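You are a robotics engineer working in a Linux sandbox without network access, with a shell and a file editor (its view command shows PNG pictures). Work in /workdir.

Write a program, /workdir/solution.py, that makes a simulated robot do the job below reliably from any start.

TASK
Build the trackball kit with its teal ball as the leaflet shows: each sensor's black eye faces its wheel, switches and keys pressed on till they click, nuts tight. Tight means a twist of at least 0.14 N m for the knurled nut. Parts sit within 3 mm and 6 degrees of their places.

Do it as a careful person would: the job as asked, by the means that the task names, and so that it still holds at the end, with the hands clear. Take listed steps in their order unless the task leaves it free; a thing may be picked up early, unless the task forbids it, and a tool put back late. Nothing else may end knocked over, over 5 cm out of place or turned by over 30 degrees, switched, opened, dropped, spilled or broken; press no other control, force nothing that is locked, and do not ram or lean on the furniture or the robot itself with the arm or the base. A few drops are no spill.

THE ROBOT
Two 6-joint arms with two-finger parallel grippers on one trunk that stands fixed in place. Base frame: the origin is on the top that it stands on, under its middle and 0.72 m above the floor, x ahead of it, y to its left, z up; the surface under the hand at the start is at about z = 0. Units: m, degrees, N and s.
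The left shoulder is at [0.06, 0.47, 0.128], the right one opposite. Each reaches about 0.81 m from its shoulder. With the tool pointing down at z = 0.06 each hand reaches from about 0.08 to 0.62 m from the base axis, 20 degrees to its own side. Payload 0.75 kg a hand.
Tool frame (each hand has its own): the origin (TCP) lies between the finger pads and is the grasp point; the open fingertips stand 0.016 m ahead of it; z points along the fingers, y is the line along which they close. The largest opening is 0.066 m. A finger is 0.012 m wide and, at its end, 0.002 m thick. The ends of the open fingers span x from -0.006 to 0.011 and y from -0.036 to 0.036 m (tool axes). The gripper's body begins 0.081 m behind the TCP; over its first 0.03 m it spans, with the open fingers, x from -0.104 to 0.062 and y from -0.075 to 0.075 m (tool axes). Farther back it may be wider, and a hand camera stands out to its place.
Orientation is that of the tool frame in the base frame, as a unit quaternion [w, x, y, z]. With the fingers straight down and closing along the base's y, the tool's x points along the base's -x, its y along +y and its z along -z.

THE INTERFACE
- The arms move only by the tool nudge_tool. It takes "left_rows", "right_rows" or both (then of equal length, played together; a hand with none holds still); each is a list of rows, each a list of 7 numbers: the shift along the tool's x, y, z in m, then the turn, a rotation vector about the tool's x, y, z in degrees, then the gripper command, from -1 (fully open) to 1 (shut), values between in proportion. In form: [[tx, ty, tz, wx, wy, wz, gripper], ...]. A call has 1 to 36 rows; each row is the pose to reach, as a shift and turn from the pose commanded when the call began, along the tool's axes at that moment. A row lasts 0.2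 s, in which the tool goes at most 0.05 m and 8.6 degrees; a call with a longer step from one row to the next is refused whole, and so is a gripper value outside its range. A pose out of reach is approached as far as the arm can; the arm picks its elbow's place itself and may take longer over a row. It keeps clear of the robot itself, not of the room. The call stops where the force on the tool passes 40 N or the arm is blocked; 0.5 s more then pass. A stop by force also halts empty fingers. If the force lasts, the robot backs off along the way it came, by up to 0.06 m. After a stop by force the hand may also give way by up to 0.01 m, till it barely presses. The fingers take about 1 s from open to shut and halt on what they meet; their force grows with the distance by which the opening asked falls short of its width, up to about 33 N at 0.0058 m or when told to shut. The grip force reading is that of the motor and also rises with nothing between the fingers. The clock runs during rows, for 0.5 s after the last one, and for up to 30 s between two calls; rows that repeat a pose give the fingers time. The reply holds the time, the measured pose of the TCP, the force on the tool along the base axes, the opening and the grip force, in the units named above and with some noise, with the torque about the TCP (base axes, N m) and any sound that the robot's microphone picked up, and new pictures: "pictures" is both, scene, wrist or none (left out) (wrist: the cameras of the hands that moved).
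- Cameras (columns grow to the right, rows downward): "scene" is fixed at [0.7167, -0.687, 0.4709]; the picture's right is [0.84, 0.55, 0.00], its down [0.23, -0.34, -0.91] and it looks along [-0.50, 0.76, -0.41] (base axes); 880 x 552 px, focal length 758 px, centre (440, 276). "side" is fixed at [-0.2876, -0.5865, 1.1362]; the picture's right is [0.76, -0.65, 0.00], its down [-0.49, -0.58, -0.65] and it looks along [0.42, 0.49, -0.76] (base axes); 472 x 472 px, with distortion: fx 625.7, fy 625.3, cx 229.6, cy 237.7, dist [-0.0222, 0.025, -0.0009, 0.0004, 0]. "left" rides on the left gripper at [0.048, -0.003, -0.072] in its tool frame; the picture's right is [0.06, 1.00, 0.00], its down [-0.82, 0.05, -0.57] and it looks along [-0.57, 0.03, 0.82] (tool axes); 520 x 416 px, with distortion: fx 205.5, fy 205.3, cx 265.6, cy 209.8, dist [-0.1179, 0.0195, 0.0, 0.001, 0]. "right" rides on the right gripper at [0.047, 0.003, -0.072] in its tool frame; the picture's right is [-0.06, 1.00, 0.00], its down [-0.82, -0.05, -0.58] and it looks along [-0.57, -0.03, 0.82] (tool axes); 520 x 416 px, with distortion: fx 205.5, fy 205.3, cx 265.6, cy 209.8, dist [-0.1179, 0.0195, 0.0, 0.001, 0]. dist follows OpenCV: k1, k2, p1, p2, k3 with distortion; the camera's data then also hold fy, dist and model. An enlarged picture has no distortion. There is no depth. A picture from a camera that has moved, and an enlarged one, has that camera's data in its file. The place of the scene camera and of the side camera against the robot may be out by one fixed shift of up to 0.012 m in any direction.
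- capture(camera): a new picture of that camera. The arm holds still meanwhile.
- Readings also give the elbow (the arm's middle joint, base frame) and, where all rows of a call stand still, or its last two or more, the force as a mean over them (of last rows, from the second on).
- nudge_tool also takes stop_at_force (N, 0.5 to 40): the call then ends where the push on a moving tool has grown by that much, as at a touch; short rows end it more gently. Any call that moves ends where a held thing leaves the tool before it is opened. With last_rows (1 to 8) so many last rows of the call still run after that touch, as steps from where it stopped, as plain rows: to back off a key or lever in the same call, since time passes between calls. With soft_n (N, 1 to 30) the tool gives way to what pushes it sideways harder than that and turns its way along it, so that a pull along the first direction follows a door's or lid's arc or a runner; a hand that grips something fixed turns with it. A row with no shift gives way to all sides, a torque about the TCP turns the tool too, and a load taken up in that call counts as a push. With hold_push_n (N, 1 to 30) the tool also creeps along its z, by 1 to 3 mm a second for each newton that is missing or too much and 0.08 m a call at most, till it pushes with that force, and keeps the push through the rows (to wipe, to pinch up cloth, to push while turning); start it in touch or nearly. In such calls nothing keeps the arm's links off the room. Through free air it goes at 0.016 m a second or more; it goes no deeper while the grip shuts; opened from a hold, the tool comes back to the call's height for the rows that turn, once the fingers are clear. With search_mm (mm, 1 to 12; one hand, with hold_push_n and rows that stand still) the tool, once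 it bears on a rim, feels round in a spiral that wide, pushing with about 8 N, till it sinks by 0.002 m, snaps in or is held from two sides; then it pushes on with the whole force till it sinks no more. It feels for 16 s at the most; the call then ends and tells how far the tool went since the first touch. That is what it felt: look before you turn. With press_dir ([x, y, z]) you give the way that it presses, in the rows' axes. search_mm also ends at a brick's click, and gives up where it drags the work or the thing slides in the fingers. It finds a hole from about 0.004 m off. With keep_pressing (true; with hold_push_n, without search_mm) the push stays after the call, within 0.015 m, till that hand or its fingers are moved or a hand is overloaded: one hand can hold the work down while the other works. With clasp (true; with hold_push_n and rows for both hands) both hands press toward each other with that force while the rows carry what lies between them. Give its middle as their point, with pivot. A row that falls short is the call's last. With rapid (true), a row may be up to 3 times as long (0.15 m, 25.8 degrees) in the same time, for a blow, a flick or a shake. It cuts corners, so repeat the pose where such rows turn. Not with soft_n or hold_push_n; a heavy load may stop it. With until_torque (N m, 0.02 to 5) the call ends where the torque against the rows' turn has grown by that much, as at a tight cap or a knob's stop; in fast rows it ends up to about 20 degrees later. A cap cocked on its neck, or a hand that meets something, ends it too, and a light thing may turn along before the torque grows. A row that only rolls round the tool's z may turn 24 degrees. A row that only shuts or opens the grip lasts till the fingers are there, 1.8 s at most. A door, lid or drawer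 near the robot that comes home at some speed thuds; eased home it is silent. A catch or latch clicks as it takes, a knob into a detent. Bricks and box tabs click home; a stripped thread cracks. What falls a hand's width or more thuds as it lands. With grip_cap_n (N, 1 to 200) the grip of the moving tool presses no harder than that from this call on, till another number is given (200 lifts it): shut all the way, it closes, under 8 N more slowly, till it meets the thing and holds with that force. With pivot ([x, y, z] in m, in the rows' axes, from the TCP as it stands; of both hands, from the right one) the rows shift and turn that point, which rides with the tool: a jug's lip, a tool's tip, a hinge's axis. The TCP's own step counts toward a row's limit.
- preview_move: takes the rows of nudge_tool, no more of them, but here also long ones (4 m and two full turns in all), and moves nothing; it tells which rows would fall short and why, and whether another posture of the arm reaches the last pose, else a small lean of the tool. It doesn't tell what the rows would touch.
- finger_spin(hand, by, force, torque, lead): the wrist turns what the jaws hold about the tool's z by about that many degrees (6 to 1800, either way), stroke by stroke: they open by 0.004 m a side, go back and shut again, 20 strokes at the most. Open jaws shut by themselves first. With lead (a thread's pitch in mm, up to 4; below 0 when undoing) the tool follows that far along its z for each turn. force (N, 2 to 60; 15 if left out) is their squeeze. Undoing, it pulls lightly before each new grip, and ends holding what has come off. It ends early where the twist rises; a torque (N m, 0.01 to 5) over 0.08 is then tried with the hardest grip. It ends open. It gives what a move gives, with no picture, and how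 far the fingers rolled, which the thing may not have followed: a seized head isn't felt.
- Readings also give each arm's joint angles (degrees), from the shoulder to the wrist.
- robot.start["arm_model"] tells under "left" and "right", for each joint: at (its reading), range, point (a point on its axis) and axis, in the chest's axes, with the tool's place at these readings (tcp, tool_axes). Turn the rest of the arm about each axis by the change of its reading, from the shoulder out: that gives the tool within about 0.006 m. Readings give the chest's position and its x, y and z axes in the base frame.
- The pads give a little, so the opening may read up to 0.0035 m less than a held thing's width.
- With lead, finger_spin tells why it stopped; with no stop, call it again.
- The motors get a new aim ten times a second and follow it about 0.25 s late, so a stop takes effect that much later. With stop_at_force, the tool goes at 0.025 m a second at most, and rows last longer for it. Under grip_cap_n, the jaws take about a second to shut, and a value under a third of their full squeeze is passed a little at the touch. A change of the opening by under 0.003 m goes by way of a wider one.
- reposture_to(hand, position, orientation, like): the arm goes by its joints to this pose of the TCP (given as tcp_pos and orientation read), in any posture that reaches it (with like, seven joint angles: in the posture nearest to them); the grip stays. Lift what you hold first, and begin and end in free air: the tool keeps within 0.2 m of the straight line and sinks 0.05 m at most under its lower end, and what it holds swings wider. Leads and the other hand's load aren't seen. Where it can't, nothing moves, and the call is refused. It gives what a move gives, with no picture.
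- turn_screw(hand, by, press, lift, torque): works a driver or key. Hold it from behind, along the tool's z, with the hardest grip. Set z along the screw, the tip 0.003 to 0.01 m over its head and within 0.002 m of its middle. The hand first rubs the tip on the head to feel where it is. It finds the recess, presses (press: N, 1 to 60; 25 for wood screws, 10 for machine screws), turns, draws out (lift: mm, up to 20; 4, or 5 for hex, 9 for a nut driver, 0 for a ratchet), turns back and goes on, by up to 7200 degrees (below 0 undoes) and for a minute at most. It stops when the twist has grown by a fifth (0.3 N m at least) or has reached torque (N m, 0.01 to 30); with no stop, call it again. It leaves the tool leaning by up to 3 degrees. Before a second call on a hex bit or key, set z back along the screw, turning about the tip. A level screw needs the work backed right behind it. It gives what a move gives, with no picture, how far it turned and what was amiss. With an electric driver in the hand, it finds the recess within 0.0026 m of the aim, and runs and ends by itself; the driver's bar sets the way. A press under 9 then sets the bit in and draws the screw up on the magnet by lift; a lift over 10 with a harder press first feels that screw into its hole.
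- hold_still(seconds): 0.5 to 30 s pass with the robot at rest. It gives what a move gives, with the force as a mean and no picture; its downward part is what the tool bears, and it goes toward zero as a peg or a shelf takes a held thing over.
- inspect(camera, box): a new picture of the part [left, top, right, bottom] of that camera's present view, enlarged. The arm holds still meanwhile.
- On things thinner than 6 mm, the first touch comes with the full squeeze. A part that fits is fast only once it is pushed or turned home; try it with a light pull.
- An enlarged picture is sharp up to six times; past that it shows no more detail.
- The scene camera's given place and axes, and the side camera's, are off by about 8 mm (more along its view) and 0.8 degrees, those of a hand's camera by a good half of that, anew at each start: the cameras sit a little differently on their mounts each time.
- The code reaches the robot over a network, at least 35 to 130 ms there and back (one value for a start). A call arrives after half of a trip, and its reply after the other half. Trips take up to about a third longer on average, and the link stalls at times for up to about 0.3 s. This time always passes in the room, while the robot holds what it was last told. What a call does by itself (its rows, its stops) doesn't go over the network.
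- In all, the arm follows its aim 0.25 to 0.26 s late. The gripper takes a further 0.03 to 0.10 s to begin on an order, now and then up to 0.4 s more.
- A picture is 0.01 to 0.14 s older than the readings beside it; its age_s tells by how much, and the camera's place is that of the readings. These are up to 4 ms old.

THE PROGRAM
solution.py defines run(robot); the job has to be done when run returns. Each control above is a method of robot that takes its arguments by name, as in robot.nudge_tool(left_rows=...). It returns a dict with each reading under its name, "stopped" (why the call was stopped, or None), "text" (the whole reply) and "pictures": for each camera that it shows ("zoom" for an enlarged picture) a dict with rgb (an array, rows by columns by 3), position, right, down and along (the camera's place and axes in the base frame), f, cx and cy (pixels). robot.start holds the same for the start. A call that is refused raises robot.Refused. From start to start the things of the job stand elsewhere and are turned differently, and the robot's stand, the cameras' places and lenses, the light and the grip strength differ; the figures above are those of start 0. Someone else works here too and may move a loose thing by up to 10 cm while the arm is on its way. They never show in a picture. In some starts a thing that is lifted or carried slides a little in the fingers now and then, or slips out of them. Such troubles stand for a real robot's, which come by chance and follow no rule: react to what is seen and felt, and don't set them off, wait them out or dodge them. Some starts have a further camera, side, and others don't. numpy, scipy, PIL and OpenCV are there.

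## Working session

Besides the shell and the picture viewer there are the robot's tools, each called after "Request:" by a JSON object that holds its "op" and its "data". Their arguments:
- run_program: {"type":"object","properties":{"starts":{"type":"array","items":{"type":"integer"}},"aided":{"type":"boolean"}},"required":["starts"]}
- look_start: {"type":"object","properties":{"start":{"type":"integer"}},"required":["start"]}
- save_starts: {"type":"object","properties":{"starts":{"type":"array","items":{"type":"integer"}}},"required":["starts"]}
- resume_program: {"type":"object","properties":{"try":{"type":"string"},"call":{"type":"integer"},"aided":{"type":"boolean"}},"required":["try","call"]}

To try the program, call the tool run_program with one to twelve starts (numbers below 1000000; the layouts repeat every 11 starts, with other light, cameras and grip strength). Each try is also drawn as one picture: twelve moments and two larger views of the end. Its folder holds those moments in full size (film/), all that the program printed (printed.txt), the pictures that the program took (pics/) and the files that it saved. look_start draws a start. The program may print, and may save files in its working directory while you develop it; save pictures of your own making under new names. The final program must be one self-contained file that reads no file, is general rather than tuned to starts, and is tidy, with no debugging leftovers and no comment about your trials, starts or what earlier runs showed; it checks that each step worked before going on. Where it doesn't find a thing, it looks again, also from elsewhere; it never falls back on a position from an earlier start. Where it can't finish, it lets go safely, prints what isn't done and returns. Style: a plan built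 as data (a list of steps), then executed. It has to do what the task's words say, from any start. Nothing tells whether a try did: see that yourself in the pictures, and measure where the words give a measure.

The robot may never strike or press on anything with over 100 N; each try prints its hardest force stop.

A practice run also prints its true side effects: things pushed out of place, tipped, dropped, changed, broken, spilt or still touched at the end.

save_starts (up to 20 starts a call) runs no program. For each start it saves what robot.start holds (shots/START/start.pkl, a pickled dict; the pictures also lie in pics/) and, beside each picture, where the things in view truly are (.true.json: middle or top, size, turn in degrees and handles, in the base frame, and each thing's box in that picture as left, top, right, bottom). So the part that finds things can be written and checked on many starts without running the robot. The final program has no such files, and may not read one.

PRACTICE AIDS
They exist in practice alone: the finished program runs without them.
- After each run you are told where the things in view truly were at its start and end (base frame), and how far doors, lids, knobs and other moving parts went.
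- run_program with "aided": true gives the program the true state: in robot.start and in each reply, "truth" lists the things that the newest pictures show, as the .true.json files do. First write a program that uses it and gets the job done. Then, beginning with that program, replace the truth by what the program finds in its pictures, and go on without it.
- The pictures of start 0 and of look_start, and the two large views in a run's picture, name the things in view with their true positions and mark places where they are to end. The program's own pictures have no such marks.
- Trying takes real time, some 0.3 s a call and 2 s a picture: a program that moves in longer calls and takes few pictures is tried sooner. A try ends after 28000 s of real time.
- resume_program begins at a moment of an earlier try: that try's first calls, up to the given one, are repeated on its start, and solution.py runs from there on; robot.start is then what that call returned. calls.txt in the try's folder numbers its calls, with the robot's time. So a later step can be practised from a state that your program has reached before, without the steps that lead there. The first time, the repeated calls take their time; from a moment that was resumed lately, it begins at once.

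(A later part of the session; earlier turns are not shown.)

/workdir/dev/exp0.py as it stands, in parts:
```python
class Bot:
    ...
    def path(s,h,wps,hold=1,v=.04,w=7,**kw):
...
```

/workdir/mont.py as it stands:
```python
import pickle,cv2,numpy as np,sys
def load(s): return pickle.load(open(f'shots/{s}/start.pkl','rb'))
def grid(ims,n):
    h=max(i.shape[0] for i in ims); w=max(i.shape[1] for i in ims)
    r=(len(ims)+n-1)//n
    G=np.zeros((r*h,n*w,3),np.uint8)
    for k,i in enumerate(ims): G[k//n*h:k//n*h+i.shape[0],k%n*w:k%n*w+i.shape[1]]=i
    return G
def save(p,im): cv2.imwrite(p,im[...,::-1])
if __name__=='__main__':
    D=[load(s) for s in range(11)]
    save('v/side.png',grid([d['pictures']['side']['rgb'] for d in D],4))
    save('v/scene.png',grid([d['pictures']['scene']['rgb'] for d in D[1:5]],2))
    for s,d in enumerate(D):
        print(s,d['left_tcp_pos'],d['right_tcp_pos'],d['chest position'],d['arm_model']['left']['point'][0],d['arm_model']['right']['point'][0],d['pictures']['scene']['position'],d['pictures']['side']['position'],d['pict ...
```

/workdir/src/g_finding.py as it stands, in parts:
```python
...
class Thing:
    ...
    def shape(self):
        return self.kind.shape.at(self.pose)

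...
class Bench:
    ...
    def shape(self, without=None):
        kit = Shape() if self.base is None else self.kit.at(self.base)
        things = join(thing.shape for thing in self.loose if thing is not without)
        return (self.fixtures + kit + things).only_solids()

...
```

Request:
{"op": "run_program", "data": {"starts": [297,298,299,300,301,302,303,304,305,306,307]}}

```text
start 297: the program ran to its end; ended at 1475 s after 1099 calls; force stops 0; side effects: none; picture: runs/036_start297/film.png
truly, at the start (base frame, m): trackball base middle [0.285, 0.037, 0.036], turned -89.0 degrees; slotted roller middle [0.225, 0.332, 0.032], turned -93.0 degrees; slotted roller middle [0.265, 0.33, 0.032], turned -93.0 degrees; idler roller middle [0.305, 0.336, 0.032], turned -93.0 degrees; wheel sensor middle [0.267, -0.078, 0.015], turned -75.0 degrees; wheel sensor middle [0.157, 0.335, 0.015], turned 139.0 degrees; top plate middle [0.398, 0.288, 0.008], turned -90.0 degrees; thumb wheel ring middle [0.489, 0.485, 0.005], turned 52.0 degrees; resin ball middle [0.352, -0.102, 0.026], turned -174.0 degrees; switch board middle [0.353, -0.278, 0.007], turned -15.0 degrees; wrist rest middle [0.075, -0.152, 0.012], turned 176.0 degrees; knurled nut middle [0.147, 0.266, 0.008], turned -159.0 degrees; knurled nut middle [0.481, 0.348, 0.008], turned -83.0 degrees; key switch middle [0.244, -0.217, 0.011], turned -164.0 degrees; key switch middle [0.288, 0.147, 0.011], turned 128.0 degrees; key cap middle [0.344, 0.186, 0.008], turned -106.0 degrees
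truly, at the end (base frame, m): trackball base middle [0.285, 0.037, 0.036], turned -89.0 degrees; slotted roller middle [0.322, 0.061, 0.035], turned -179.0 degrees; slotted roller middle [0.356, 0.028, 0.035], turned -89.0 degrees; idler roller middle [0.315, 0.019, 0.035], turned -44.0 degrees; wheel sensor middle [0.357, -0.004, 0.031], turned -89.0 degrees; wheel sensor middle [0.29, 0.061, 0.031], turned -179.0 degrees; top plate middle [0.332, 0.037, 0.056], turned -89.0 degrees; thumb wheel ring middle [0.331, 0.037, 0.062], turned -37.0 degrees; resin ball middle [0.332, 0.037, 0.056], turned -173.0 degrees; switch board middle [0.256, 0.036, 0.028], turned -90.0 degrees; wrist rest middle [0.211, 0.036, 0.028], turned 91.0 degrees; knurled nut middle [0.332, -0.02, 0.065], turned 81.0 degrees; knurled nut middle [0.331, 0.094, 0.065], turned -149.0 degrees; key switch middle [0.256, 0.064, 0.034], turned 91.0 degrees; key switch middle [0.256, 0.008, 0.034], turned 91.0 degrees; key cap middle [0.256, 0.064, 0.046], turned -180.0 degrees
the trackball is built

start 298: the program ran to its end; ended at 1672 s after 1181 calls; force stops 0; side effects: none; picture: runs/036_start298/film.png
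truly, at the start (base frame, m): trackball base middle [0.305, 0.0, 0.036], turned -90.0 degrees; slotted roller middle [0.237, 0.209, 0.032], turned -90.0 degrees; slotted roller middle [0.277, 0.209, 0.032], turned -90.0 degrees; idler roller middle [0.317, 0.218, 0.032], turned -90.0 degrees; wheel sensor middle [0.485, 0.217, 0.015], turned 40.0 degrees; wheel sensor middle [0.304, -0.205, 0.015], turned -85.0 degrees; top plate middle [0.495, 0.228, 0.008], turned 165.0 degrees; thumb wheel ring middle [0.438, 0.382, 0.005], turned 137.0 degrees; resin ball middle [0.406, -0.171, 0.033], turned -77.0 degrees; switch board middle [0.058, -0.144, 0.007], turned 117.0 degrees; wrist rest middle [0.4, -0.361, 0.012], turned 120.0 degrees; knurled nut middle [0.093, -0.034, 0.008], turned -136.0 degrees; knurled nut middle [0.129, 0.234, 0.008], turned 99.0 degrees; key switch middle [0.368, 0.16, 0.011], turned 178.0 degrees; key switch middle [0.281, -0.135, 0.011], turned -155.0 degrees; key cap middle [0.146, 0.007, 0.008], turned -122.0 degrees
truly, at the end (base frame, m): trackball base middle [0.303, 0.0, 0.036], turned -90.0 degrees; slotted roller middle [0.341, 0.025, 0.035], turned -180.0 degrees; slotted roller middle [0.374, -0.009, 0.035], turned -91.0 degrees; idler roller middle [0.333, -0.018, 0.035], turned -45.0 degrees; wheel sensor middle [0.308, 0.024, 0.031], turned 180.0 degrees; wheel sensor middle [0.374, -0.042, 0.031], turned -90.0 degrees; top plate middle [0.35, 0.0, 0.056], turned 90.0 degrees; thumb wheel ring middle [0.35, 0.0, 0.062], turned 173.0 degrees; resin ball middle [0.35, 0.0, 0.056], turned 176.0 degrees; switch board middle [0.274, 0.001, 0.028], turned -90.0 degrees; wrist rest middle [0.228, 0.0, 0.028], turned -90.0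 degrees; knurled nut middle [0.35, 0.057, 0.065], turned 148.0 degrees; knurled nut middle [0.35, -0.057, 0.065], turned 19.0 degrees; key switch middle [0.274, 0.029, 0.034], turned 90.0 degrees; key switch middle [0.274, -0.027, 0.034], turned -90.0 degrees; key cap middle [0.274, 0.029, 0.046], turned 180.0 degrees
the trackball is built

start 299: the program ran to its end; ended at 1466 s after 1160 calls; force stops 0; side effects: none; picture: runs/036_start299/film.png
truly, at the start (base frame, m): trackball base middle [0.295, -0.009, 0.036], turned -93.0 degrees; slotted roller middle [0.237, 0.235, 0.032], turned -83.0 degrees; slotted roller middle [0.276, 0.24, 0.032], turned -83.0 degrees; idler roller middle [0.315, 0.255, 0.032], turned -83.0 degrees; wheel sensor middle [0.32, 0.342, 0.015], turned 125.0 degrees; wheel sensor middle [0.182, 0.286, 0.015], turned 93.0 degrees; top plate middle [0.417, 0.164, 0.008], turned -86.0 degrees; thumb wheel ring middle [0.417, 0.353, 0.005], turned 33.0 degrees; resin ball middle [0.268, -0.189, 0.026], turned -94.0 degrees; switch board middle [0.126, -0.032, 0.007], turned -60.0 degrees; wrist rest middle [0.348, -0.181, 0.012], turned -83.0 degrees; knurled nut middle [0.124, 0.14, 0.008], turned 26.0 degrees; knurled nut middle [0.113, 0.085, 0.008], turned -105.0 degrees; key switch middle [0.241, -0.123, 0.011], turned 108.0 degrees; key switch middle [0.316, -0.295, 0.011], turned 102.0 degrees; key cap middle [0.493, -0.267, 0.008], turned 46.0 degrees
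truly, at the end (base frame, m): trackball base middle [0.291, -0.009, 0.036], turned -92.0 degrees; slotted roller middle [0.33, 0.015, 0.035], turned 178.0 degrees; slotted roller middle [0.362, -0.02, 0.035], turned -93.0 degrees; idler roller middle [0.319, -0.027, 0.035], turned -48.0 degrees; wheel sensor middle [0.361, -0.054, 0.031], turned -93.0 degrees; wheel sensor middle [0.297, 0.016, 0.031], turned 177.0 degrees; top plate middle [0.338, -0.011, 0.056], turned -93.0 degrees; thumb wheel ring middle [0.337, -0.01, 0.062], turned -70.0 degrees; resin ball middle [0.338, -0.01, 0.056], turned -92.0 degrees; switch board middle [0.262, -0.008, 0.028], turned -92.0 degrees; wrist rest middle [0.217, -0.005, 0.028], turned -93.0 degrees; knurled nut middle [0.336, -0.067, 0.065], turned -25.0 degrees; knurled nut middle [0.34, 0.046, 0.065], turned -125.0 degrees; key switch middle [0.264, 0.02, 0.034], turned 88.0 degrees; key switch middle [0.261, -0.036, 0.034], turned 178.0 degrees; key cap middle [0.264, 0.02, 0.046], turned 89.0 degrees
setback: the ring is not where it was seen
the trackball is built

start 300: the program ran to its end; ended at 1536 s after 1210 calls; force stops 0; side effects: none; picture: runs/036_start300/film.png
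truly, at the start (base frame, m): trackball base middle [0.283, -0.001, 0.036], turned -91.0 degrees; slotted roller middle [0.179, 0.233, 0.032], turned -81.0 degrees; slotted roller middle [0.218, 0.239, 0.032], turned -81.0 degrees; idler roller middle [0.256, 0.255, 0.032], turned -81.0 degrees; wheel sensor middle [0.295, -0.173, 0.015], turned 130.0 degrees; wheel sensor middle [0.374, 0.123, 0.025], turned 170.0 degrees; top plate middle [0.362, 0.18, 0.008], turned -90.0 degrees; thumb wheel ring middle [0.503, 0.271, 0.005], turned -142.0 degrees; resin ball middle [0.201, -0.17, 0.026], turned 60.0 degrees; switch board middle [0.046, -0.113, 0.007], turned 165.0 degrees; wrist rest middle [0.079, -0.258, 0.012], turned 154.0 degrees; knurled nut middle [0.396, 0.286, 0.008], turned 68.0 degrees; knurled nut middle [0.109, 0.103, 0.008], turned 0.0 degrees; key switch middle [0.407, 0.079, 0.011], turned -24.0 degrees; key switch middle [0.292, -0.119, 0.011], turned -35.0 degrees; key cap middle [0.39, -0.249, 0.008], turned 21.0 degrees
truly, at the end (base frame, m): trackball base middle [0.282, -0.003, 0.036], turned -93.0 degrees; slotted roller middle [0.32, 0.019, 0.035], turned 177.0 degrees; slotted roller middle [0.352, -0.016, 0.035], turned -93.0 degrees; idler roller middle [0.309, -0.022, 0.035], turned -48.0 degrees; wheel sensor middle [0.351, -0.048, 0.031], turned -93.0 degrees; wheel sensor middle [0.287, 0.021, 0.031], turned 177.0 degrees; top plate middle [0.329, -0.005, 0.056], turned -93.0 degrees; thumb wheel ring middle [0.33, -0.006, 0.062], turned 139.0 degrees; resin ball middle [0.328, -0.006, 0.056], turned 58.0 degrees; switch board middle [0.253, -0.001, 0.028], turned -93.0 degrees; wrist rest middle [0.207, 0.001, 0.028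], turned 87.0 degrees; knurled nut middle [0.331, 0.051, 0.065], turned 11.0 degrees; knurled nut middle [0.325, -0.062, 0.065], turned -75.0 degrees; key switch middle [0.254, 0.027, 0.034], turned -3.0 degrees; key switch middle [0.251, -0.029, 0.034], turned -3.0 degrees; key cap middle [0.254, 0.027, 0.046], turned -93.0 degrees
the trackball is built

start 301: the program ran to its end; ended at 1400 s after 1121 calls; force stops 0; side effects: none; picture: runs/036_start301/film.png
truly, at the start (base frame, m): trackball base middle [0.311, 0.08, 0.036], turned -90.0 degrees; slotted roller middle [0.234, 0.286, 0.032], turned -93.0 degrees; slotted roller middle [0.274, 0.284, 0.032], turned -93.0 degrees; idler roller middle [0.314, 0.292, 0.032], turned -93.0 degrees; wheel sensor middle [0.217, -0.032, 0.015], turned -172.0 degrees; wheel sensor middle [0.42, 0.368, 0.025], turned -24.0 degrees; top plate middle [0.44, 0.297, 0.008], turned -95.0 degrees; thumb wheel ring middle [0.288, 0.383, 0.005], turned 177.0 degrees; resin ball middle [0.332, -0.103, 0.026], turned 12.0 degrees; switch board middle [0.118, 0.122, 0.007], turned 88.0 degrees; wrist rest middle [0.408, -0.241, 0.012], turned -177.0 degrees; knurled nut middle [0.164, 0.21, 0.008], turned 144.0 degrees; knurled nut middle [0.609, 0.363, 0.008], turned 25.0 degrees; key switch middle [0.338, -0.042, 0.011], turned 12.0 degrees; key switch middle [0.439, 0.052, 0.011], turned 165.0 degrees; key cap middle [0.31, -0.17, 0.008], turned 155.0 degrees
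truly, at the end (base frame, m): trackball base middle [0.309, 0.084, 0.036], turned -88.0 degrees; slotted roller middle [0.346, 0.109, 0.035], turned -178.0 degrees; slotted roller middle [0.381, 0.077, 0.035], turned -89.0 degrees; idler roller middle [0.339, 0.067, 0.035], turned -43.0 degrees; wheel sensor middle [0.313, 0.108, 0.031], turned -178.0 degrees; wheel sensor middle [0.381, 0.044, 0.031], turned -88.0 degrees; top plate middle [0.356, 0.085, 0.056], turned -88.0 degrees; thumb wheel ring middle [0.357, 0.085, 0.062], turned 85.0 degrees; resin ball middle [0.356, 0.085, 0.056], turned 53.0 degrees; switch board middle [0.28, 0.083, 0.028], turned -89.0 degrees; wrist rest middle [0.235, 0.082, 0.028], turned 92.0 degrees; knurled nut middle [0.354, 0.142, 0.065], turned 135.0 degrees; knurled nut middle [0.358, 0.028, 0.065], turned -37.0 degrees; key switch middle [0.279, 0.111, 0.034], turned -179.0 degrees; key switch middle [0.28, 0.055, 0.034], turned 91.0 degrees; key cap middle [0.279, 0.111, 0.046], turned 91.0 degrees
the trackball is built

start 302: the program ran to its end; ended at 986 s after 718 calls; force stops 0; side effects: none; picture: runs/036_start302/film.png
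truly, at the start (base frame, m): trackball base middle [0.295, -0.015, 0.036], turned -90.0 degrees; slotted roller middle [0.244, 0.247, 0.032], turned -91.0 degrees; slotted roller middle [0.284, 0.246, 0.032], turned -91.0 degrees; idler roller middle [0.325, 0.255, 0.032], turned -91.0 degrees; wheel sensor middle [0.13, 0.267, 0.015], turned 73.0 degrees; wheel sensor middle [0.431, 0.013, 0.015], turned 171.0 degrees; top plate middle [0.473, 0.246, 0.008], turned -130.0 degrees; thumb wheel ring middle [0.284, 0.441, 0.005], turned 168.0 degrees; resin ball middle [0.1, -0.144, 0.026], turned -162.0 degrees; switch board middle [0.153, -0.219, 0.007], turned 7.0 degrees; wrist rest middle [0.404, -0.352, 0.012], turned 24.0 degrees; knurled nut middle [0.161, 0.26, 0.008], turned 34.0 degrees; knurled nut middle [0.231, 0.333, 0.008], turned -134.0 degrees; key switch middle [0.452, -0.069, 0.011], turned 55.0 degrees; key switch middle [0.248, 0.106, 0.011], turned 139.0 degrees; key cap middle [0.118, 0.102, 0.008], turned 105.0 degrees
truly, at the end (base frame, m): trackball base middle [0.295, -0.015, 0.036], turned -90.0 degrees; slotted roller middle [0.333, 0.009, 0.035], turned 179.0 degrees; slotted roller middle [0.366, -0.025, 0.035], turned -90.0 degrees; idler roller middle [0.324, -0.033, 0.035], turned 135.0 degrees; wheel sensor middle [0.366, -0.058, 0.031], turned -91.0 degrees; wheel sensor middle [0.3, 0.009, 0.031], turned 180.0 degrees; top plate middle [0.473, 0.246, 0.008], turned -130.0 degrees; thumb wheel ring middle [0.284, 0.441, 0.005], turned 168.0 degrees; resin ball middle [0.1, -0.144, 0.026], turned -162.0 degrees; switch board middle [0.266, -0.015, 0.028], turned -90.0 degrees; wrist rest middle [0.404, -0.352, 0.012],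 turned 24.0 degrees; knurled nut middle [0.161, 0.26, 0.008], turned 34.0 degrees; knurled nut middle [0.231, 0.333, 0.008], turned -134.0 degrees; key switch middle [0.266, 0.009, 0.03], turned 0.0 degrees; key switch middle [0.248, 0.106, 0.011], turned 139.0 degrees; key cap middle [0.118, 0.102, 0.008], turned 105.0 degrees
setback: the red switch has turned too far in the fingers
setback: the red switch has not clicked home
setback: the red switch has not clicked home
setback: the red switch has not clicked home
setback: the red switch has not clicked home
not done: red switch, yellow switch, red key, yellow key, top plate, first nut, second nut, ring, ball, wrist rest

start 303: the program ran to its end; ended at 1726 s after 1299 calls; force stops 0; side effects: none; picture: runs/036_start303/film.png
truly, at the start (base frame, m): trackball base middle [0.305, -0.035, 0.036], turned 1.0 degrees; slotted roller middle [0.246, 0.231, 0.032], turned -78.0 degrees; slotted roller middle [0.285, 0.239, 0.032], turned -78.0 degrees; idler roller middle [0.322, 0.257, 0.032], turned -78.0 degrees; wheel sensor middle [0.412, 0.353, 0.015], turned 27.0 degrees; wheel sensor middle [0.138, 0.087, 0.015], turned -47.0 degrees; top plate middle [0.101, 0.263, 0.008], turned -107.0 degrees; thumb wheel ring middle [0.368, 0.445, 0.005], turned 13.0 degrees; resin ball middle [0.293, -0.249, 0.026], turned 14.0 degrees; switch board middle [0.136, -0.22, 0.007], turned -19.0 degrees; wrist rest middle [0.425, -0.296, 0.012], turned 123.0 degrees; knurled nut middle [0.469, 0.192, 0.008], turned 115.0 degrees; knurled nut middle [0.214, 0.351, 0.008], turned -178.0 degrees; key switch middle [0.058, -0.049, 0.011], turned -59.0 degrees; key switch middle [0.344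, -0.192, 0.011], turned -74.0 degrees; key cap middle [0.412, 0.196, 0.008], turned -133.0 degrees
truly, at the end (base frame, m): trackball base middle [0.305, -0.035, 0.036], turned 1.0 degrees; slotted roller middle [0.28, 0.001, 0.035], turned -89.0 degrees; slotted roller middle [0.313, 0.036, 0.035], turned 1.0 degrees; idler roller middle [0.323, -0.005, 0.035], turned -134.0 degrees; wheel sensor middle [0.347, 0.036, 0.031], turned 1.0 degrees; wheel sensor middle [0.281, -0.031, 0.031], turned -89.0 degrees; top plate middle [0.305, 0.072, 0.032], turned 12.0 degrees; thumb wheel ring middle [0.368, 0.445, 0.005], turned 13.0 degrees; resin ball middle [0.293, -0.249, 0.026], turned 14.0 degrees; switch board middle [0.306, -0.065, 0.028], turned 1.0 degrees; wrist rest middle [0.425, -0.296, 0.012], turned 123.0 degrees; knurled nut middle [0.469, 0.192, 0.008], turned 115.0 degrees; knurled nut middle [0.214, 0.351, 0.008], turned -178.0 degrees; key switch middle [0.278, -0.065, 0.034], turned 91.0 degrees; key switch middle [0.334, -0.064, 0.034], turned 1.0 degrees; key cap middle [0.278, -0.065, 0.046], turned -179.0 degrees
setback: stopped in row 1 (left hand): the held thing left the tool; the commanded pose is now the measured one
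setback: no top plate was found
setback: the top plate is not where it was seen
setback: no top plate was found
setback: the top plate is not where it was seen
not done: top plate, first nut, second nut, ring, ball, wrist rest

start 304: the program ran to its end; ended at 1612 s after 1163 calls; force stops 0; side effects: none; picture: runs/036_start304/film.png
truly, at the start (base frame, m): trackball base middle [0.331, 0.007, 0.036], turned -88.0 degrees; slotted roller middle [0.171, 0.223, 0.032], turned -54.0 degrees; slotted roller middle [0.203, 0.246, 0.032], turned -54.0 degrees; idler roller middle [0.23, 0.278, 0.032], turned -54.0 degrees; wheel sensor middle [0.255, -0.111, 0.015], turned 117.0 degrees; wheel sensor middle [0.404, 0.153, 0.025], turned 115.0 degrees; top plate middle [0.428, 0.209, 0.008], turned -89.0 degrees; thumb wheel ring middle [0.293, 0.427, 0.005], turned 28.0 degrees; resin ball middle [0.333, -0.139, 0.026], turned 134.0 degrees; switch board middle [0.126, -0.101, 0.007], turned -90.0 degrees; wrist rest middle [0.149, -0.242, 0.012], turned -62.0 degrees; knurled nut middle [0.191, -0.088, 0.008], turned -54.0 degrees; knurled nut middle [0.173, 0.371, 0.008], turned -156.0 degrees; key switch middle [0.179, 0.006, 0.011], turned 28.0 degrees; key switch middle [0.304, -0.222, 0.011], turned 93.0 degrees; key cap middle [0.437, -0.24, 0.008], turned 74.0 degrees
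truly, at the end (base frame, m): trackball base middle [0.327, 0.009, 0.036], turned -86.0 degrees; slotted roller middle [0.399, 0.005, 0.035], turned -86.0 degrees; slotted roller middle [0.363, 0.036, 0.035], turned -176.0 degrees; idler roller middle [0.357, -0.006, 0.035], turned -41.0 degrees; wheel sensor middle [0.401, -0.028, 0.031], turned -86.0 degrees; wheel sensor middle [0.331, 0.033, 0.031], turned -176.0 degrees; top plate middle [0.374, 0.012, 0.056], turned -86.0 degrees; thumb wheel ring middle [0.375, 0.012, 0.062], turned -138.0 degrees; resin ball middle [0.374, 0.012, 0.056], turned 145.0 degrees; switch board middle [0.298, 0.007, 0.028], turned -86.0 degrees; wrist rest middle [0.253, 0.004, 0.028], turned 94.0 degrees; knurled nut middle [0.37, 0.069, 0.065], turned -66.0 degrees; knurled nut middle [0.378, -0.045, 0.065], turned -178.0 degrees; key switch middle [0.296, 0.035, 0.034], turned 4.0 degrees; key switch middle [0.3, -0.021, 0.034], turned -176.0 degrees; key cap middle [0.296, 0.035, 0.046], turned -176.0 degrees
the trackball is built

start 305: the program ran to its end; ended at 1518 s after 1152 calls; force stops 0; side effects: none; picture: runs/036_start305/film.png
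truly, at the start (base frame, m): trackball base middle [0.305, -0.02, 0.036], turned -87.0 degrees; slotted roller middle [0.209, 0.185, 0.032], turned -76.0 degrees; slotted roller middle [0.248, 0.194, 0.032], turned -76.0 degrees; idler roller middle [0.285, 0.213, 0.032], turned -76.0 degrees; wheel sensor middle [0.436, 0.062, 0.015], turned 124.0 degrees; wheel sensor middle [0.393, 0.323, 0.015], turned -138.0 degrees; top plate middle [0.447, 0.214, 0.008], turned -107.0 degrees; thumb wheel ring middle [0.367, 0.394, 0.005], turned 23.0 degrees; resin ball middle [0.428, -0.17, 0.033], turned -85.0 degrees; switch board middle [0.147, -0.085, 0.007], turned 78.0 degrees; wrist rest middle [0.135, -0.218, 0.012], turned 156.0 degrees; knurled nut middle [0.083, 0.139, 0.008], turned 29.0 degrees; knurled nut middle [0.142, 0.153, 0.008], turned -144.0 degrees; key switch middle [0.406, -0.24, 0.011], turned 127.0 degrees; key switch middle [0.475, -0.052, 0.011], turned -141.0 degrees; key cap middle [0.465, -0.313, 0.008], turned -52.0 degrees
truly, at the end (base frame, m): trackball base middle [0.303, -0.021, 0.036], turned -88.0 degrees; slotted roller middle [0.339, 0.005, 0.035], turned -178.0 degrees; slotted roller middle [0.374, -0.028, 0.035], turned -88.0 degrees; idler roller middle [0.333, -0.037, 0.035], turned 137.0 degrees; wheel sensor middle [0.307, 0.004, 0.031], turned -178.0 degrees; wheel sensor middle [0.376, -0.06, 0.031], turned -88.0 degrees; top plate middle [0.35, -0.02, 0.056], turned -88.0 degrees; thumb wheel ring middle [0.349, -0.019, 0.062], turned 70.0 degrees; resin ball middle [0.349, -0.019, 0.056], turned -69.0 degrees; switch board middle [0.274, -0.021, 0.028], turned -88.0 degrees; wrist rest middle [0.228, -0.024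, 0.028], turned 92.0 degrees; knurled nut middle [0.347, 0.038, 0.065], turned -33.0 degrees; knurled nut middle [0.351, -0.076, 0.065], turned 118.0 degrees; key switch middle [0.273, 0.007, 0.034], turned -178.0 degrees; key switch middle [0.275, -0.049, 0.034], turned -178.0 degrees; key cap middle [0.273, 0.007, 0.046], turned -178.0 degrees
setback: the ring is not where it was seen
the trackball is built

start 306: the program ran to its end; ended at 1554 s after 1208 calls; force stops 0; side effects: none; picture: runs/036_start306/film.png
truly, at the start (base frame, m): trackball base middle [0.355, 0.078, 0.036], turned 176.0 degrees; slotted roller middle [0.217, 0.301, 0.032], turned -90.0 degrees; slotted roller middle [0.257, 0.301, 0.032], turned -90.0 degrees; idler roller middle [0.297, 0.31, 0.032], turned -90.0 degrees; wheel sensor middle [0.178, 0.309, 0.015], turned 102.0 degrees; wheel sensor middle [0.489, 0.365, 0.015], turned 36.0 degrees; top plate middle [0.389, 0.294, 0.008], turned -84.0 degrees; thumb wheel ring middle [0.499, 0.476, 0.005], turned 44.0 degrees; resin ball middle [0.427, -0.137, 0.026], turned 145.0 degrees; switch board middle [0.181, -0.089, 0.007], turned 85.0 degrees; wrist rest middle [0.32, -0.196, 0.012], turned 91.0 degrees; knurled nut middle [0.118, 0.351, 0.008], turned -81.0 degrees; knurled nut middle [0.309, 0.505, 0.008], turned 101.0 degrees; key switch middle [0.139, -0.006, 0.011], turned 129.0 degrees; key switch middle [0.164, 0.146, 0.011], turned 115.0 degrees; key cap middle [0.232, 0.155, 0.008], turned 146.0 degrees
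truly, at the end (base frame, m): trackball base middle [0.353, 0.08, 0.036], turned 175.0 degrees; slotted roller middle [0.374, 0.04, 0.035], turned 85.0 degrees; slotted roller middle [0.338, 0.01, 0.035], turned 175.0 degrees; idler roller middle [0.333, 0.053, 0.035], turned -140.0 degrees; wheel sensor middle [0.377, 0.074, 0.031], turned 85.0 degrees; wheel sensor middle [0.305, 0.014, 0.031], turned 175.0 degrees; top plate middle [0.348, 0.034, 0.056], turned -5.0 degrees; thumb wheel ring middle [0.348, 0.033, 0.062], turned 32.0 degrees; resin ball middle [0.349, 0.034, 0.056], turned 171.0 degrees; switch board middle [0.355, 0.11, 0.028], turned 175.0 degrees; wrist rest middle [0.359, 0.154, 0.028], turned -5.0 degrees; knurled nut middle [0.292, 0.039, 0.065], turned -88.0 degrees; knurled nut middle [0.405, 0.029, 0.065], turned 22.0 degrees; key switch middle [0.383, 0.107, 0.034], turned 175.0 degrees; key switch middle [0.327, 0.112, 0.034], turned 85.0 degrees; key cap middle [0.383, 0.107, 0.046], turned 176.0 degrees
setback: the first nut does not sit in its place
the trackball is built

start 307: the program ran to its end; ended at 1638 s after 1105 calls; force stops 0; side effects: none; picture: runs/036_start307/film.png
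truly, at the start (base frame, m): trackball base middle [0.311, -0.02, 0.036], turned -90.0 degrees; slotted roller middle [0.192, 0.203, 0.032], turned -87.0 degrees; slotted roller middle [0.232, 0.204, 0.032], turned -87.0 degrees; idler roller middle [0.272, 0.216, 0.032], turned -87.0 degrees; wheel sensor middle [0.326, 0.271, 0.015], turned 20.0 degrees; wheel sensor middle [0.224, 0.371, 0.015], turned 164.0 degrees; top plate middle [0.424, 0.155, 0.008], turned -86.0 degrees; thumb wheel ring middle [0.488, 0.318, 0.005], turned -4.0 degrees; resin ball middle [0.282, -0.154, 0.026], turned -158.0 degrees; switch board middle [0.225, -0.296, 0.007], turned -155.0 degrees; wrist rest middle [0.055, -0.206, 0.012], turned 38.0 degrees; knurled nut middle [0.324, 0.329, 0.008], turned 92.0 degrees; knurled nut middle [0.074, -0.001, 0.008], turned -120.0 degrees; key switch middle [0.176, 0.044, 0.011], turned -90.0 degrees; key switch middle [0.323, 0.093, 0.011], turned 81.0 degrees; key cap middle [0.345, -0.19, 0.008], turned -7.0 degrees
truly, at the end (base frame, m): trackball base middle [0.311, -0.02, 0.036], turned -90.0 degrees; slotted roller middle [0.348, 0.005, 0.035], turned -180.0 degrees; slotted roller middle [0.381, -0.028, 0.035], turned -90.0 degrees; idler roller middle [0.34, -0.037, 0.035], turned 135.0 degrees; wheel sensor middle [0.315, 0.005, 0.031], turned -180.0 degrees; wheel sensor middle [0.381, -0.061, 0.031], turned -90.0 degrees; top plate middle [0.357, -0.019, 0.056], turned -90.0 degrees; thumb wheel ring middle [0.488, 0.318, 0.005], turned -4.0 degrees; resin ball middle [0.282, -0.154, 0.026], turned -158.0 degrees; switch board middle [0.282, -0.019, 0.028], turned -90.0 degrees; wrist rest middle [0.055, -0.206, 0.012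], turned 38.0 degrees; knurled nut middle [0.29, 0.401, 0.01], turned -64.0 degrees; knurled nut middle [0.357, 0.038, 0.065], turned 82.0 degrees; key switch middle [0.282, 0.009, 0.034], turned -90.0 degrees; key switch middle [0.282, -0.047, 0.034], turned 90.0 degrees; key cap middle [0.282, 0.009, 0.046], turned 90.0 degrees
setback: stopped in row 9 (left hand): the held thing left the tool; the commanded pose is now the measured one
setback: the nut is not where it was seen
setback: the nut is not where it was seen
setback: the nut is not where it was seen
setback: the nut is not where it was seen
setback: the nut is not where it was seen
not done: second nut, ring, ball, wrist rest
```

```bash
cd /workdir/runs; ls 036_start302 036_start302/film; ls 036_start302/pics | wc -l; ls 036_start302/pics | grep png | tail -70 | tr '\n' ' '; cat ../dev/pm.py; cat ../dev/lib.py; cat 036_start302/pics/$(ls 036_start302/pics | grep json | tail -1)
```

```text
036_start302:
calls.txt
film
film.png
pics
printed.txt
solution.py

036_start302/film:
00_0s.png
01_36s.png
02_68s.png
03_107s.png
04_158s.png
05_197s.png
06_315s.png
07_392s.png
08_551s.png
09_762s.png
10_848s.png
11_986s.png
452
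423_zoom.png 424_zoom.png 435_zoom.png 440_zoom.png 441_zoom.png 449_zoom.png 451_zoom.png 455_zoom.png 462_zoom.png 463_zoom.png 468_zoom.png 469_zoom.png 480_zoom.png 485_zoom.png 486_zoom.png 489_zoom.png 491_zoom.png 497_zoom.png 505_zoom.png 506_zoom.png 511_zoom.png 512_zoom.png 530_zoom.png 532_zoom.png 537_zoom.png 544_zoom.png 545_zoom.png 550_zoom.png 551_zoom.png 559_zoom.png 576_zoom.png 577_zoom.png 583_zoom.png 584_zoom.png 589_zoom.png 591_zoom.png 597_zoom.png 605_zoom.png 606_zoom.png 610_zoom.png 611_zoom.png 619_zoom.png 637_zoom.png 638_zoom.png 645_zoom.png 646_zoom.png 651_zoom.png 653_zoom.png 658_zoom.png 665_zoom.png 666_zoom.png 671_zoom.png 672_zoom.png 680_zoom.png 697_zoom.png 698_zoom.png 705_zoom.png 706_zoom.png 711_zoom.png 713_zoom.png 720_zoom.png 728_zoom.png 729_zoom.png 734_zoom.png 735_zoom.png 744_zoom.png 761_zoom.png 762_zoom.png 768_zoom.png 769_zoom.png from lib import *
# pm.py run:call ... : pictures with the fit noted right after them, from several runs
ims=[];C={}
for a in sys.argv[2:]:
    run,c=a.split(':');run=f'{sys.argv[1]}_start{run}'
    if run not in C: C[run]=calibrated(run)
    A,view,st,log,notes,base=C[run]
    if c[0]=='s': c=[n[0] for n in notes if n[1]=='setback'][int(c[1:])]
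    c=int(c)
    while log[c-1][0]!='inspect': c-=1
    v=view(c-1);im=v.rgb.copy()
    for n in notes:
        if n[0]==c and n[1] in('measure','load'): draw(v,KINDS[n[2]].shape.at(n[4]),im=im)
        if n[0]==c and n[1]=='kit': draw(v,(BASE+join(s.kind.shape.at(s.seat) for s in PLAN[:n[5]])).at(n[3]),im=im)
        if n[1]=='lead' and n[5]==c-1: k,l,p=max(n[4],key=lambda x:x[1]);draw(v,KINDS[k].shape.at(p),im=im)
    cv2.putText(im,f'{run[-3:]}:{c}',(2,16),0,.6,(255,255,255),2);ims.append(im)
save('v/a.png',grid(ims,3 if len(ims)!=4 else 2))
import sys,glob,pickle,os
sys.path.insert(0,'/workdir')
for _f in sorted(glob.glob('/workdir/src/*.py')): exec(compile(open(_f).read(),_f,'exec'))
from mont import grid,save,load
np.set_printoptions(suppress=True,linewidth=200,precision=2)
def campose(p):
    R=np.array([p['right'],p['down'],p['along']]).T;u,_,v=np.linalg.svd(R)
    return frame(u@v,np.array(p['position'])*1e3)
def draw(view,shape,blockers=Shape(),im=None,col=(255,0,255),s=1):
    im=cv2.resize(view.photo.rgb,None,fx=s,fy=s,interpolation=cv2.INTER_CUBIC) if im is None else im
    for u in edge_samples(view,shape,blockers,most=3000)[1]:
        x,y=np.round((u+.5)*s-.5).astype(int);im[y,x]=col
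    return im
def bundle(make,P,items,free,dev,rounds=(4,3,2,1.5,1.1,1.1),sig=2.0,verbose=False):
    """items: list of [[(view,arg,blockers)],pose,prior]"""
    P=dict(P);P0=dict(P)
    for sg in rounds:
        n=len(free);H=np.eye(n)/sig**2;g=np.array([(P0[k]-P[k])/sig**2 for k in free]);C={}
        def get(arg):
            if arg not in C:
                mk=(lambda P:make(P)) if arg is None else (lambda P:make(P,arg))
                S=mk(P);C[arg]=S,np.array([(mk({**P,k:P[k]+.01}).edges[:,:6]-S.edges[:,:6])/.01 for k in free])
            return C[arg]
        qs=[]
        for it in items:
            f=refine([(v,get(a)[0],b) for v,a,b in it[0]],it[1],dev,prior=it[2],blurs=(sg*1.5,sg));it[1]=f.pose;qs.append(f.quality)
            A=[];B=[];w=[];r=[]
            for v,a,b in it[0]:
                S,D=get(a);Sp=S.at(f.pose);W=Sp.edges[:,13].copy();Sp.edges[:,13]=np.arange(len(W))
                pts,pix,nor,idx=edge_samples(v,Sp,b,most=2000);idx=idx.astype(int)
                if len(pts)<9: continue
                e=Sp.edges[idx];t=(np.linalg.norm(pts-e[:,:3],axis=1)/np.linalg.norm(e[:,3:6]-e[:,:3],axis=1))[None,:,None]
                d=(D[:,idx,:3]*(1-t)+D[:,idx,3:]*t)@f.pose[:3,:3].T
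                J=pixel_rates(v,pts,nor,f.pose[:3,3]);fo,tr=match_edges(*edge_profiles(v,pix,nor,int(3*sg+3)),np.zeros(len(pts)),sg)
                A.append(J);B.append((d*J[None,:,:3]).sum(2).T);w.append(tr*W[idx]*.1);r.append(fo)
            if not A: continue
            A,B,w,r=map(np.concatenate,(A,B,w,r));St=np.diag(dev**-2.)
            Haa=np.linalg.inv(A.T*w@A+St);Hab=A.T*w@B
            H+=B.T*w@B-Hab.T@Haa@Hab;g+=B.T*w@r-Hab.T@Haa@(A.T*w@r-St@twist_between(it[2],f.pose))
        d=np.linalg.solve(H,g)
        for k,x in zip(free,d): P[k]+=x
        if verbose: print(sg,'q',np.round(np.mean(qs),3),np.round(min(qs),2),'step',np.round(abs(d).max(),2))
    sd=np.sqrt(np.diag(np.linalg.inv(H)))
    print('q',np.round(np.mean(qs),2),np.round(min(qs),2),{k:round(float(v),2) for k,v in P.items()},'loose',{k:round(float(s),2) for k,s in zip(free,sd) if s>.15})
    return P
import json
View.rgb=property(lambda s:s.photo.rgb)
def loadrun(run):
    d=run if os.path.isdir(run) else f'/workdir/runs/{run}'
    st,log,notes=pickle.load(open(d+'/log.pkl','rb'));return d,st,log,notes
def runpics(d,log):
    """index of call -> picture with rgb loader"""
    files=sorted(f for f in glob.glob(d+'/pics/*_zoom.png'));files.sort(key=lambda f:int(os.path.basename(f).split('_')[0]))
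    idx=[i for i,l in enumerate(log) if l[0]=='inspect']
    files=files[len(files)-len(idx):]
    return dict(zip(idx,files))
def getpic(log,files,i):
    p=dict(log[i][2]['pictures']['zoom']);p['rgb']=cv2.imread(files[i])[...,::-1].copy();return p
def plot(curves,w=300,h=260,title=''):
    im=np.full((h,w,3),255,np.uint8);P=np.vstack([np.c_[x,y] for x,y in curves]);lo,hi=P.min(0),P.max(0)
    cols=[(220,0,0),(0,150,0),(0,0,255),(200,140,0),(160,0,200),(0,170,190),(0,0,0)]
    for k,(x,y) in enumerate(curves):
        p=(np.c_[x,y]-lo)/np.maximum(hi-lo,1e-9)*[w-20,-(h-35)]+[10,h-10];cv2.polylines(im,[np.int32(p)],False,cols[k%7],1,cv2.LINE_AA)
    cv2.putText(im,f'{title} y {lo[1]:.2f}..{hi[1]:.2f}',(4,14),0,.45,(0,0,0));cv2.rectangle(im,(0,0),(w-1,h-1),(0,0,0));return im
class Rb: pass
def replay(run):
    """arms and a function giving the view of call i"""
    d,st,log,notes=loadrun(run);F=runpics(d,log);r=Rb();r.start=st;A={h:Arm(r,h,[]) for h in('left','right')}
    def view(i):
        a=A[log[i][1]['camera']];a.read(next((log[j][2] for j in range(i,-1,-1) if 'left_tcp_pos' in log[j][2]),st));return a.framed(View(getpic(log,F,i),a))
    return A,view,st,log,notes
D57=np.array([1,1,1,57.3,57.3,57.3])
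def NOTE(*a): pass
TN={'trackball base':'base','slotted roller':'slotted roller','idler roller':'idler','wheel sensor':'sensor','top plate':'top plate','thumb wheel ring':'ring','resin ball':'teal ball','switch board':'switch board','wrist rest':'wrist rest','knurled nut':'nut','key switch':'switch','key cap':'key'}
KINDS={k.name:k for k in [s.kind for s in PLAN]+[BASES,RACKS]}
def calibrated(run):
    A,view,st,log,notes=replay(run);c=[n for n in notes if n[1]=='calib'][-1]
    for a,x in zip(A.values(),c[4]): a.offsets,a.stand,a.mount,a.table_tone=x
    return A,view,st,log,notes,c[3]
{"position": [0.3014, -0.0, 0.2684], "right": [0.9923, -0.118, 0.0395], "down": [-0.118, -0.7939, 0.5965], "along": [-0.0391, -0.5965, -0.8017], "f": 237.1, "cx": 267.4, "cy": 299.3, "age_s": 0.102}
```

View /workdir/runs/036_start302/film.png

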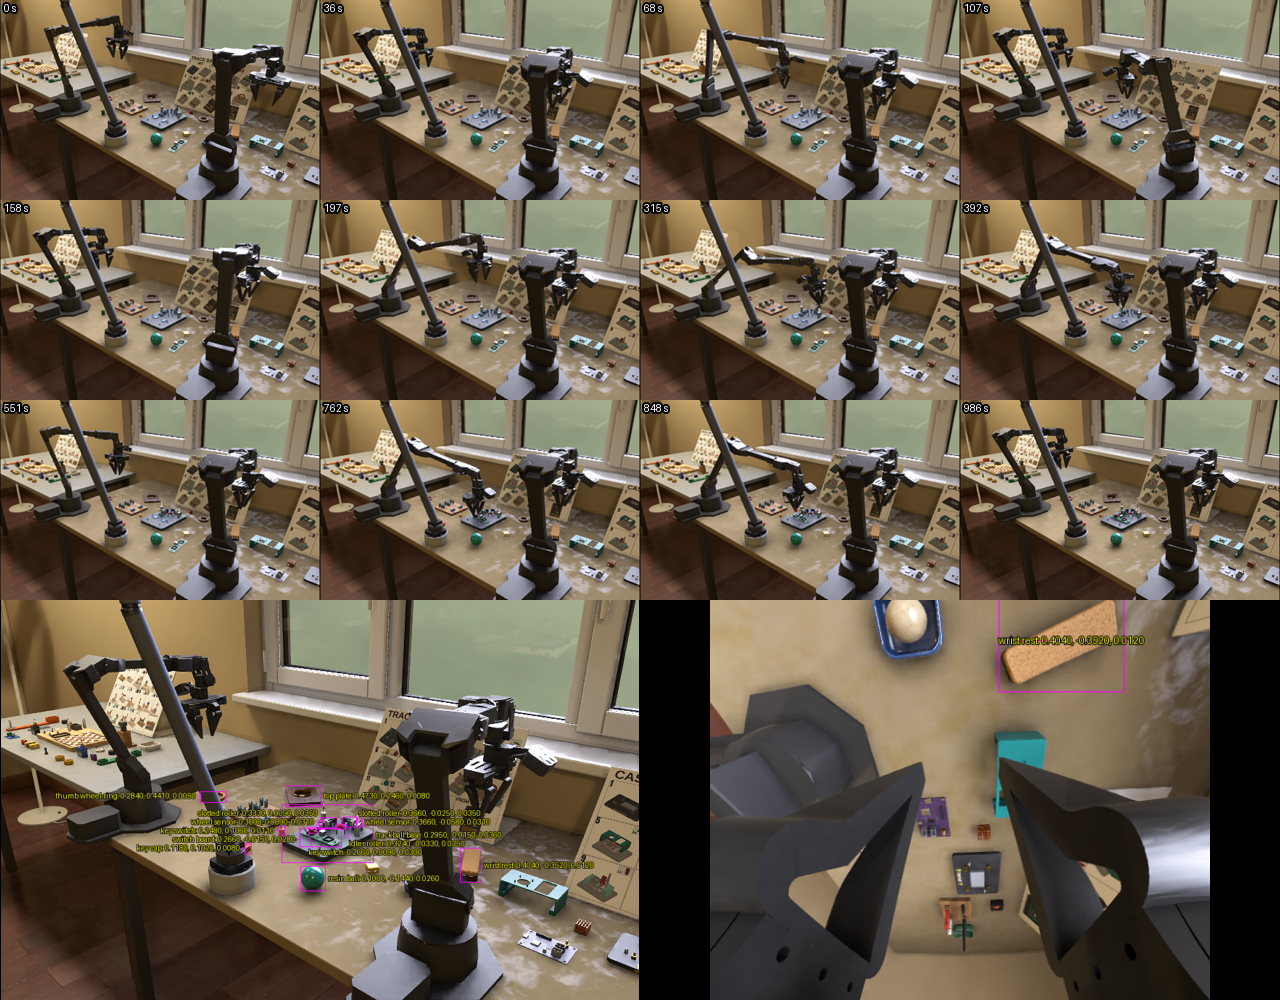

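```bash
cd /workdir/dev; cat > raw.py <<'E'
from lib import *
# raw.py RUN cols a-b c ... : raw zoom pictures by file number
d=f'/workdir/runs/{sys.argv[1]}/pics';F={int(os.path.basename(f).split('_')[0]):f for f in glob.glob(d+'/*_zoom.png')};ims=[];cols=int(sys.argv[2])
for a in sys.argv[3:]:
    lo,hi=(a.split('-')*2)[:2]
    for k in sorted(F):
        if int(lo)<=k<=int(hi):
            im=cv2.imread(F[k])[...,::-1].copy();s=min(1,1500/cols/im.shape[1]);im=cv2.resize(im,None,fx=s,fy=s,interpolation=cv2.INTER_AREA);cv2.putText(im,str(k),(2,16),0,.6,(255,255,255),2);ims.append(im)
save('v/a.png',grid(ims,cols))
E
python3 raw.py 036_start302 6 435-584
```

```text
(no output)
```

View /workdir/dev/v/a.png

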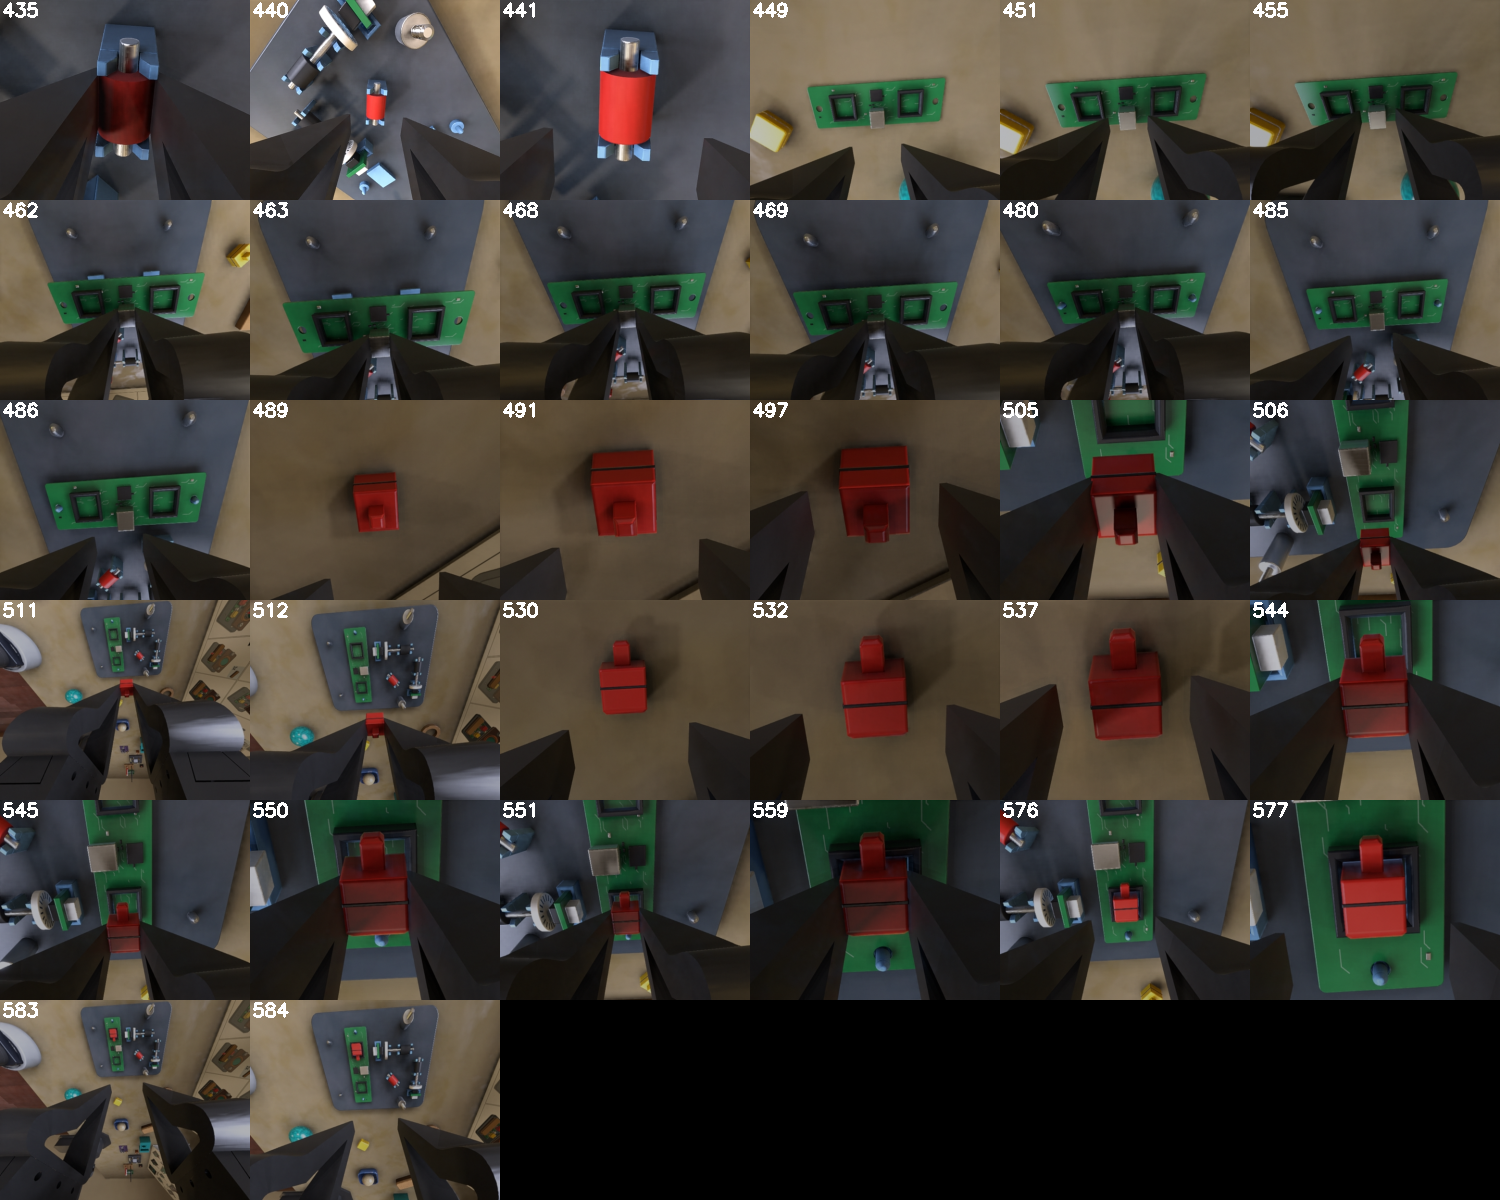

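```bash
cd /workdir/dev; for r in 303 307; do ls ../runs/036_start$r/pics | grep png | sort -n | tail -190 | sed 's/_zoom.png//' | tr '\n' ' '; echo; echo; done; ls ../runs/036_start303/pics | head -12; cat ../runs/036_start303/pics/000_left.json
```

```text
1004 1006 1009 1011 1013 1015 1017 1019 1021 1023 1025 1028 1030 1032 1034 1036 1037 1039 1041 1045 1047 1049 1052 1057 1058 1061 1062 1064 1065 1068 1069 1072 1073 1074 1076 1077 1078 1081 1082 1085 1086 1088 1089 1091 1092 1094 1095 1098 1099 1101 1102 1104 1105 1107 1110 1112 1115 1116 1117 1118 1120 1122 1123 1125 1126 1127 1129 1133 1135 1136 1138 1140 1142 1144 1145 1146 1149 1151 1153 1155 1156 1157 1159 1160 1162 1163 1164 1166 1167 1168 1170 1172 1173 1174 1176 1178 1180 1181 1184 1186 1188 1189 1191 1193 1195 1198 1200 1202 1204 1206 1209 1211 1213 1216 1217 1218 1220 1224 1225 1226 1227 1229 1230 1232 1233 1235 1236 1238 1239 1241 1242 1244 1245 1248 1249 1251 1254 1256 1259 1261 1262 1264 1266 1268 1270 1271 1272 1275 1276 1278 1279 1281 1283 1285 1287 1288 1291 1293 1295 1297 1299 1301 1302 1304 1307 1308 1310 1311 1313 1316 1318 1320 1322 1324 1326 1328 1330 1332 1335 1337 1339 1341 1343 1345 1348 1350 1352 1356 1361 1362 

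559 564 572 573 578 579 592 598 599 603 605 611 619 620 626 627 636 642 643 650 652 657 664 665 670 671 684 689 690 693 695 700 711 712 715 716 718 719 721 722 724 725 727 729 731 732 733 735 737 738 740 743 746 750 756 769 771 777 784 785 790 791 803 808 809 817 824 834 843 852 862 871 880 890 899 915 916 919 920 924 925 927 928 930 931 933 934 937 938 940 941 943 944 946 949 951 954 956 957 959 962 964 965 969 971 973 975 978 980 982 985 987 989 991 994 996 1001 1007 1008 1010 1011 1013 1014 1016 1018 1020 1022 1026 1033 1034 1037 1038 1040 1041 1043 1044 1047 1048 1051 1052 1054 1055 1057 1058 1060 1061 1064 1065 1067 1068 1070 1071 1073 1076 1078 1082 1084 1086 1089 1091 1092 1094 1097 1099 1101 1103 1106 1108 1110 1112 1116 1123 1124 1126 1127 1129 1130 1132 1133 1137 1143 1144 1147 1148 1150 1151 1154 1158 1164 1165 

000_left.json
000_left.png
000_right.json
000_right.png
000_scene.json
000_scene.png
000_side.json
000_side.png
005_zoom.json
005_zoom.png
007_zoom.json
007_zoom.png
{"position": [0.374, 0.3652, 0.3161], "right": [-0.0609, 0.9981, 0.007], "down": [0.8289, 0.0467, 0.5574], "along": [0.556, 0.0398, -0.8302], "f": 205.5, "cx": 265.6, "cy": 209.8, "fy": 205.3, "dist": [-0.1179, 0.0195, 0.0, 0.001, 0], "model": "radial", "age_s": 0.104}
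```

```bash
cd /workdir/dev; ls ../runs/036_start303/pics | grep png | sort -n | sed 's/_zoom.png//' | awk '$1>640 && $1<1004' | tr '\n' ' '; python3 raw.py 036_start307 7 899-1041
```

```text
641 650 656 657 664 666 671 678 679 684 685 697 703 704 710 712 717 725 726 732 733 740 747 748 754 755 759 760 762 763 766 767 770 771 772 773 774 775 777 780 781 784 785 787 788 791 792 794 795 798 799 801 802 804 805 807 810 812 815 816 817 819 821 822 824 825 826 828 832 834 835 837 839 841 842 845 847 849 851 852 854 855 856 858 860 861 863 865 867 868 869 870 872 874 875 879 881 883 884 886 888 890 892 894 896 898 901 903 905 909 910 912 916 917 918 919 921 922 924 925 927 928 930 931 933 934 936 937 939 940 942 945 947 951 953 954 956 958 960 962 963 964 967 968 970 971 973 975 977 979 980 983 985 987 989 990 992 993 995 997 1000 1001 1003 
```

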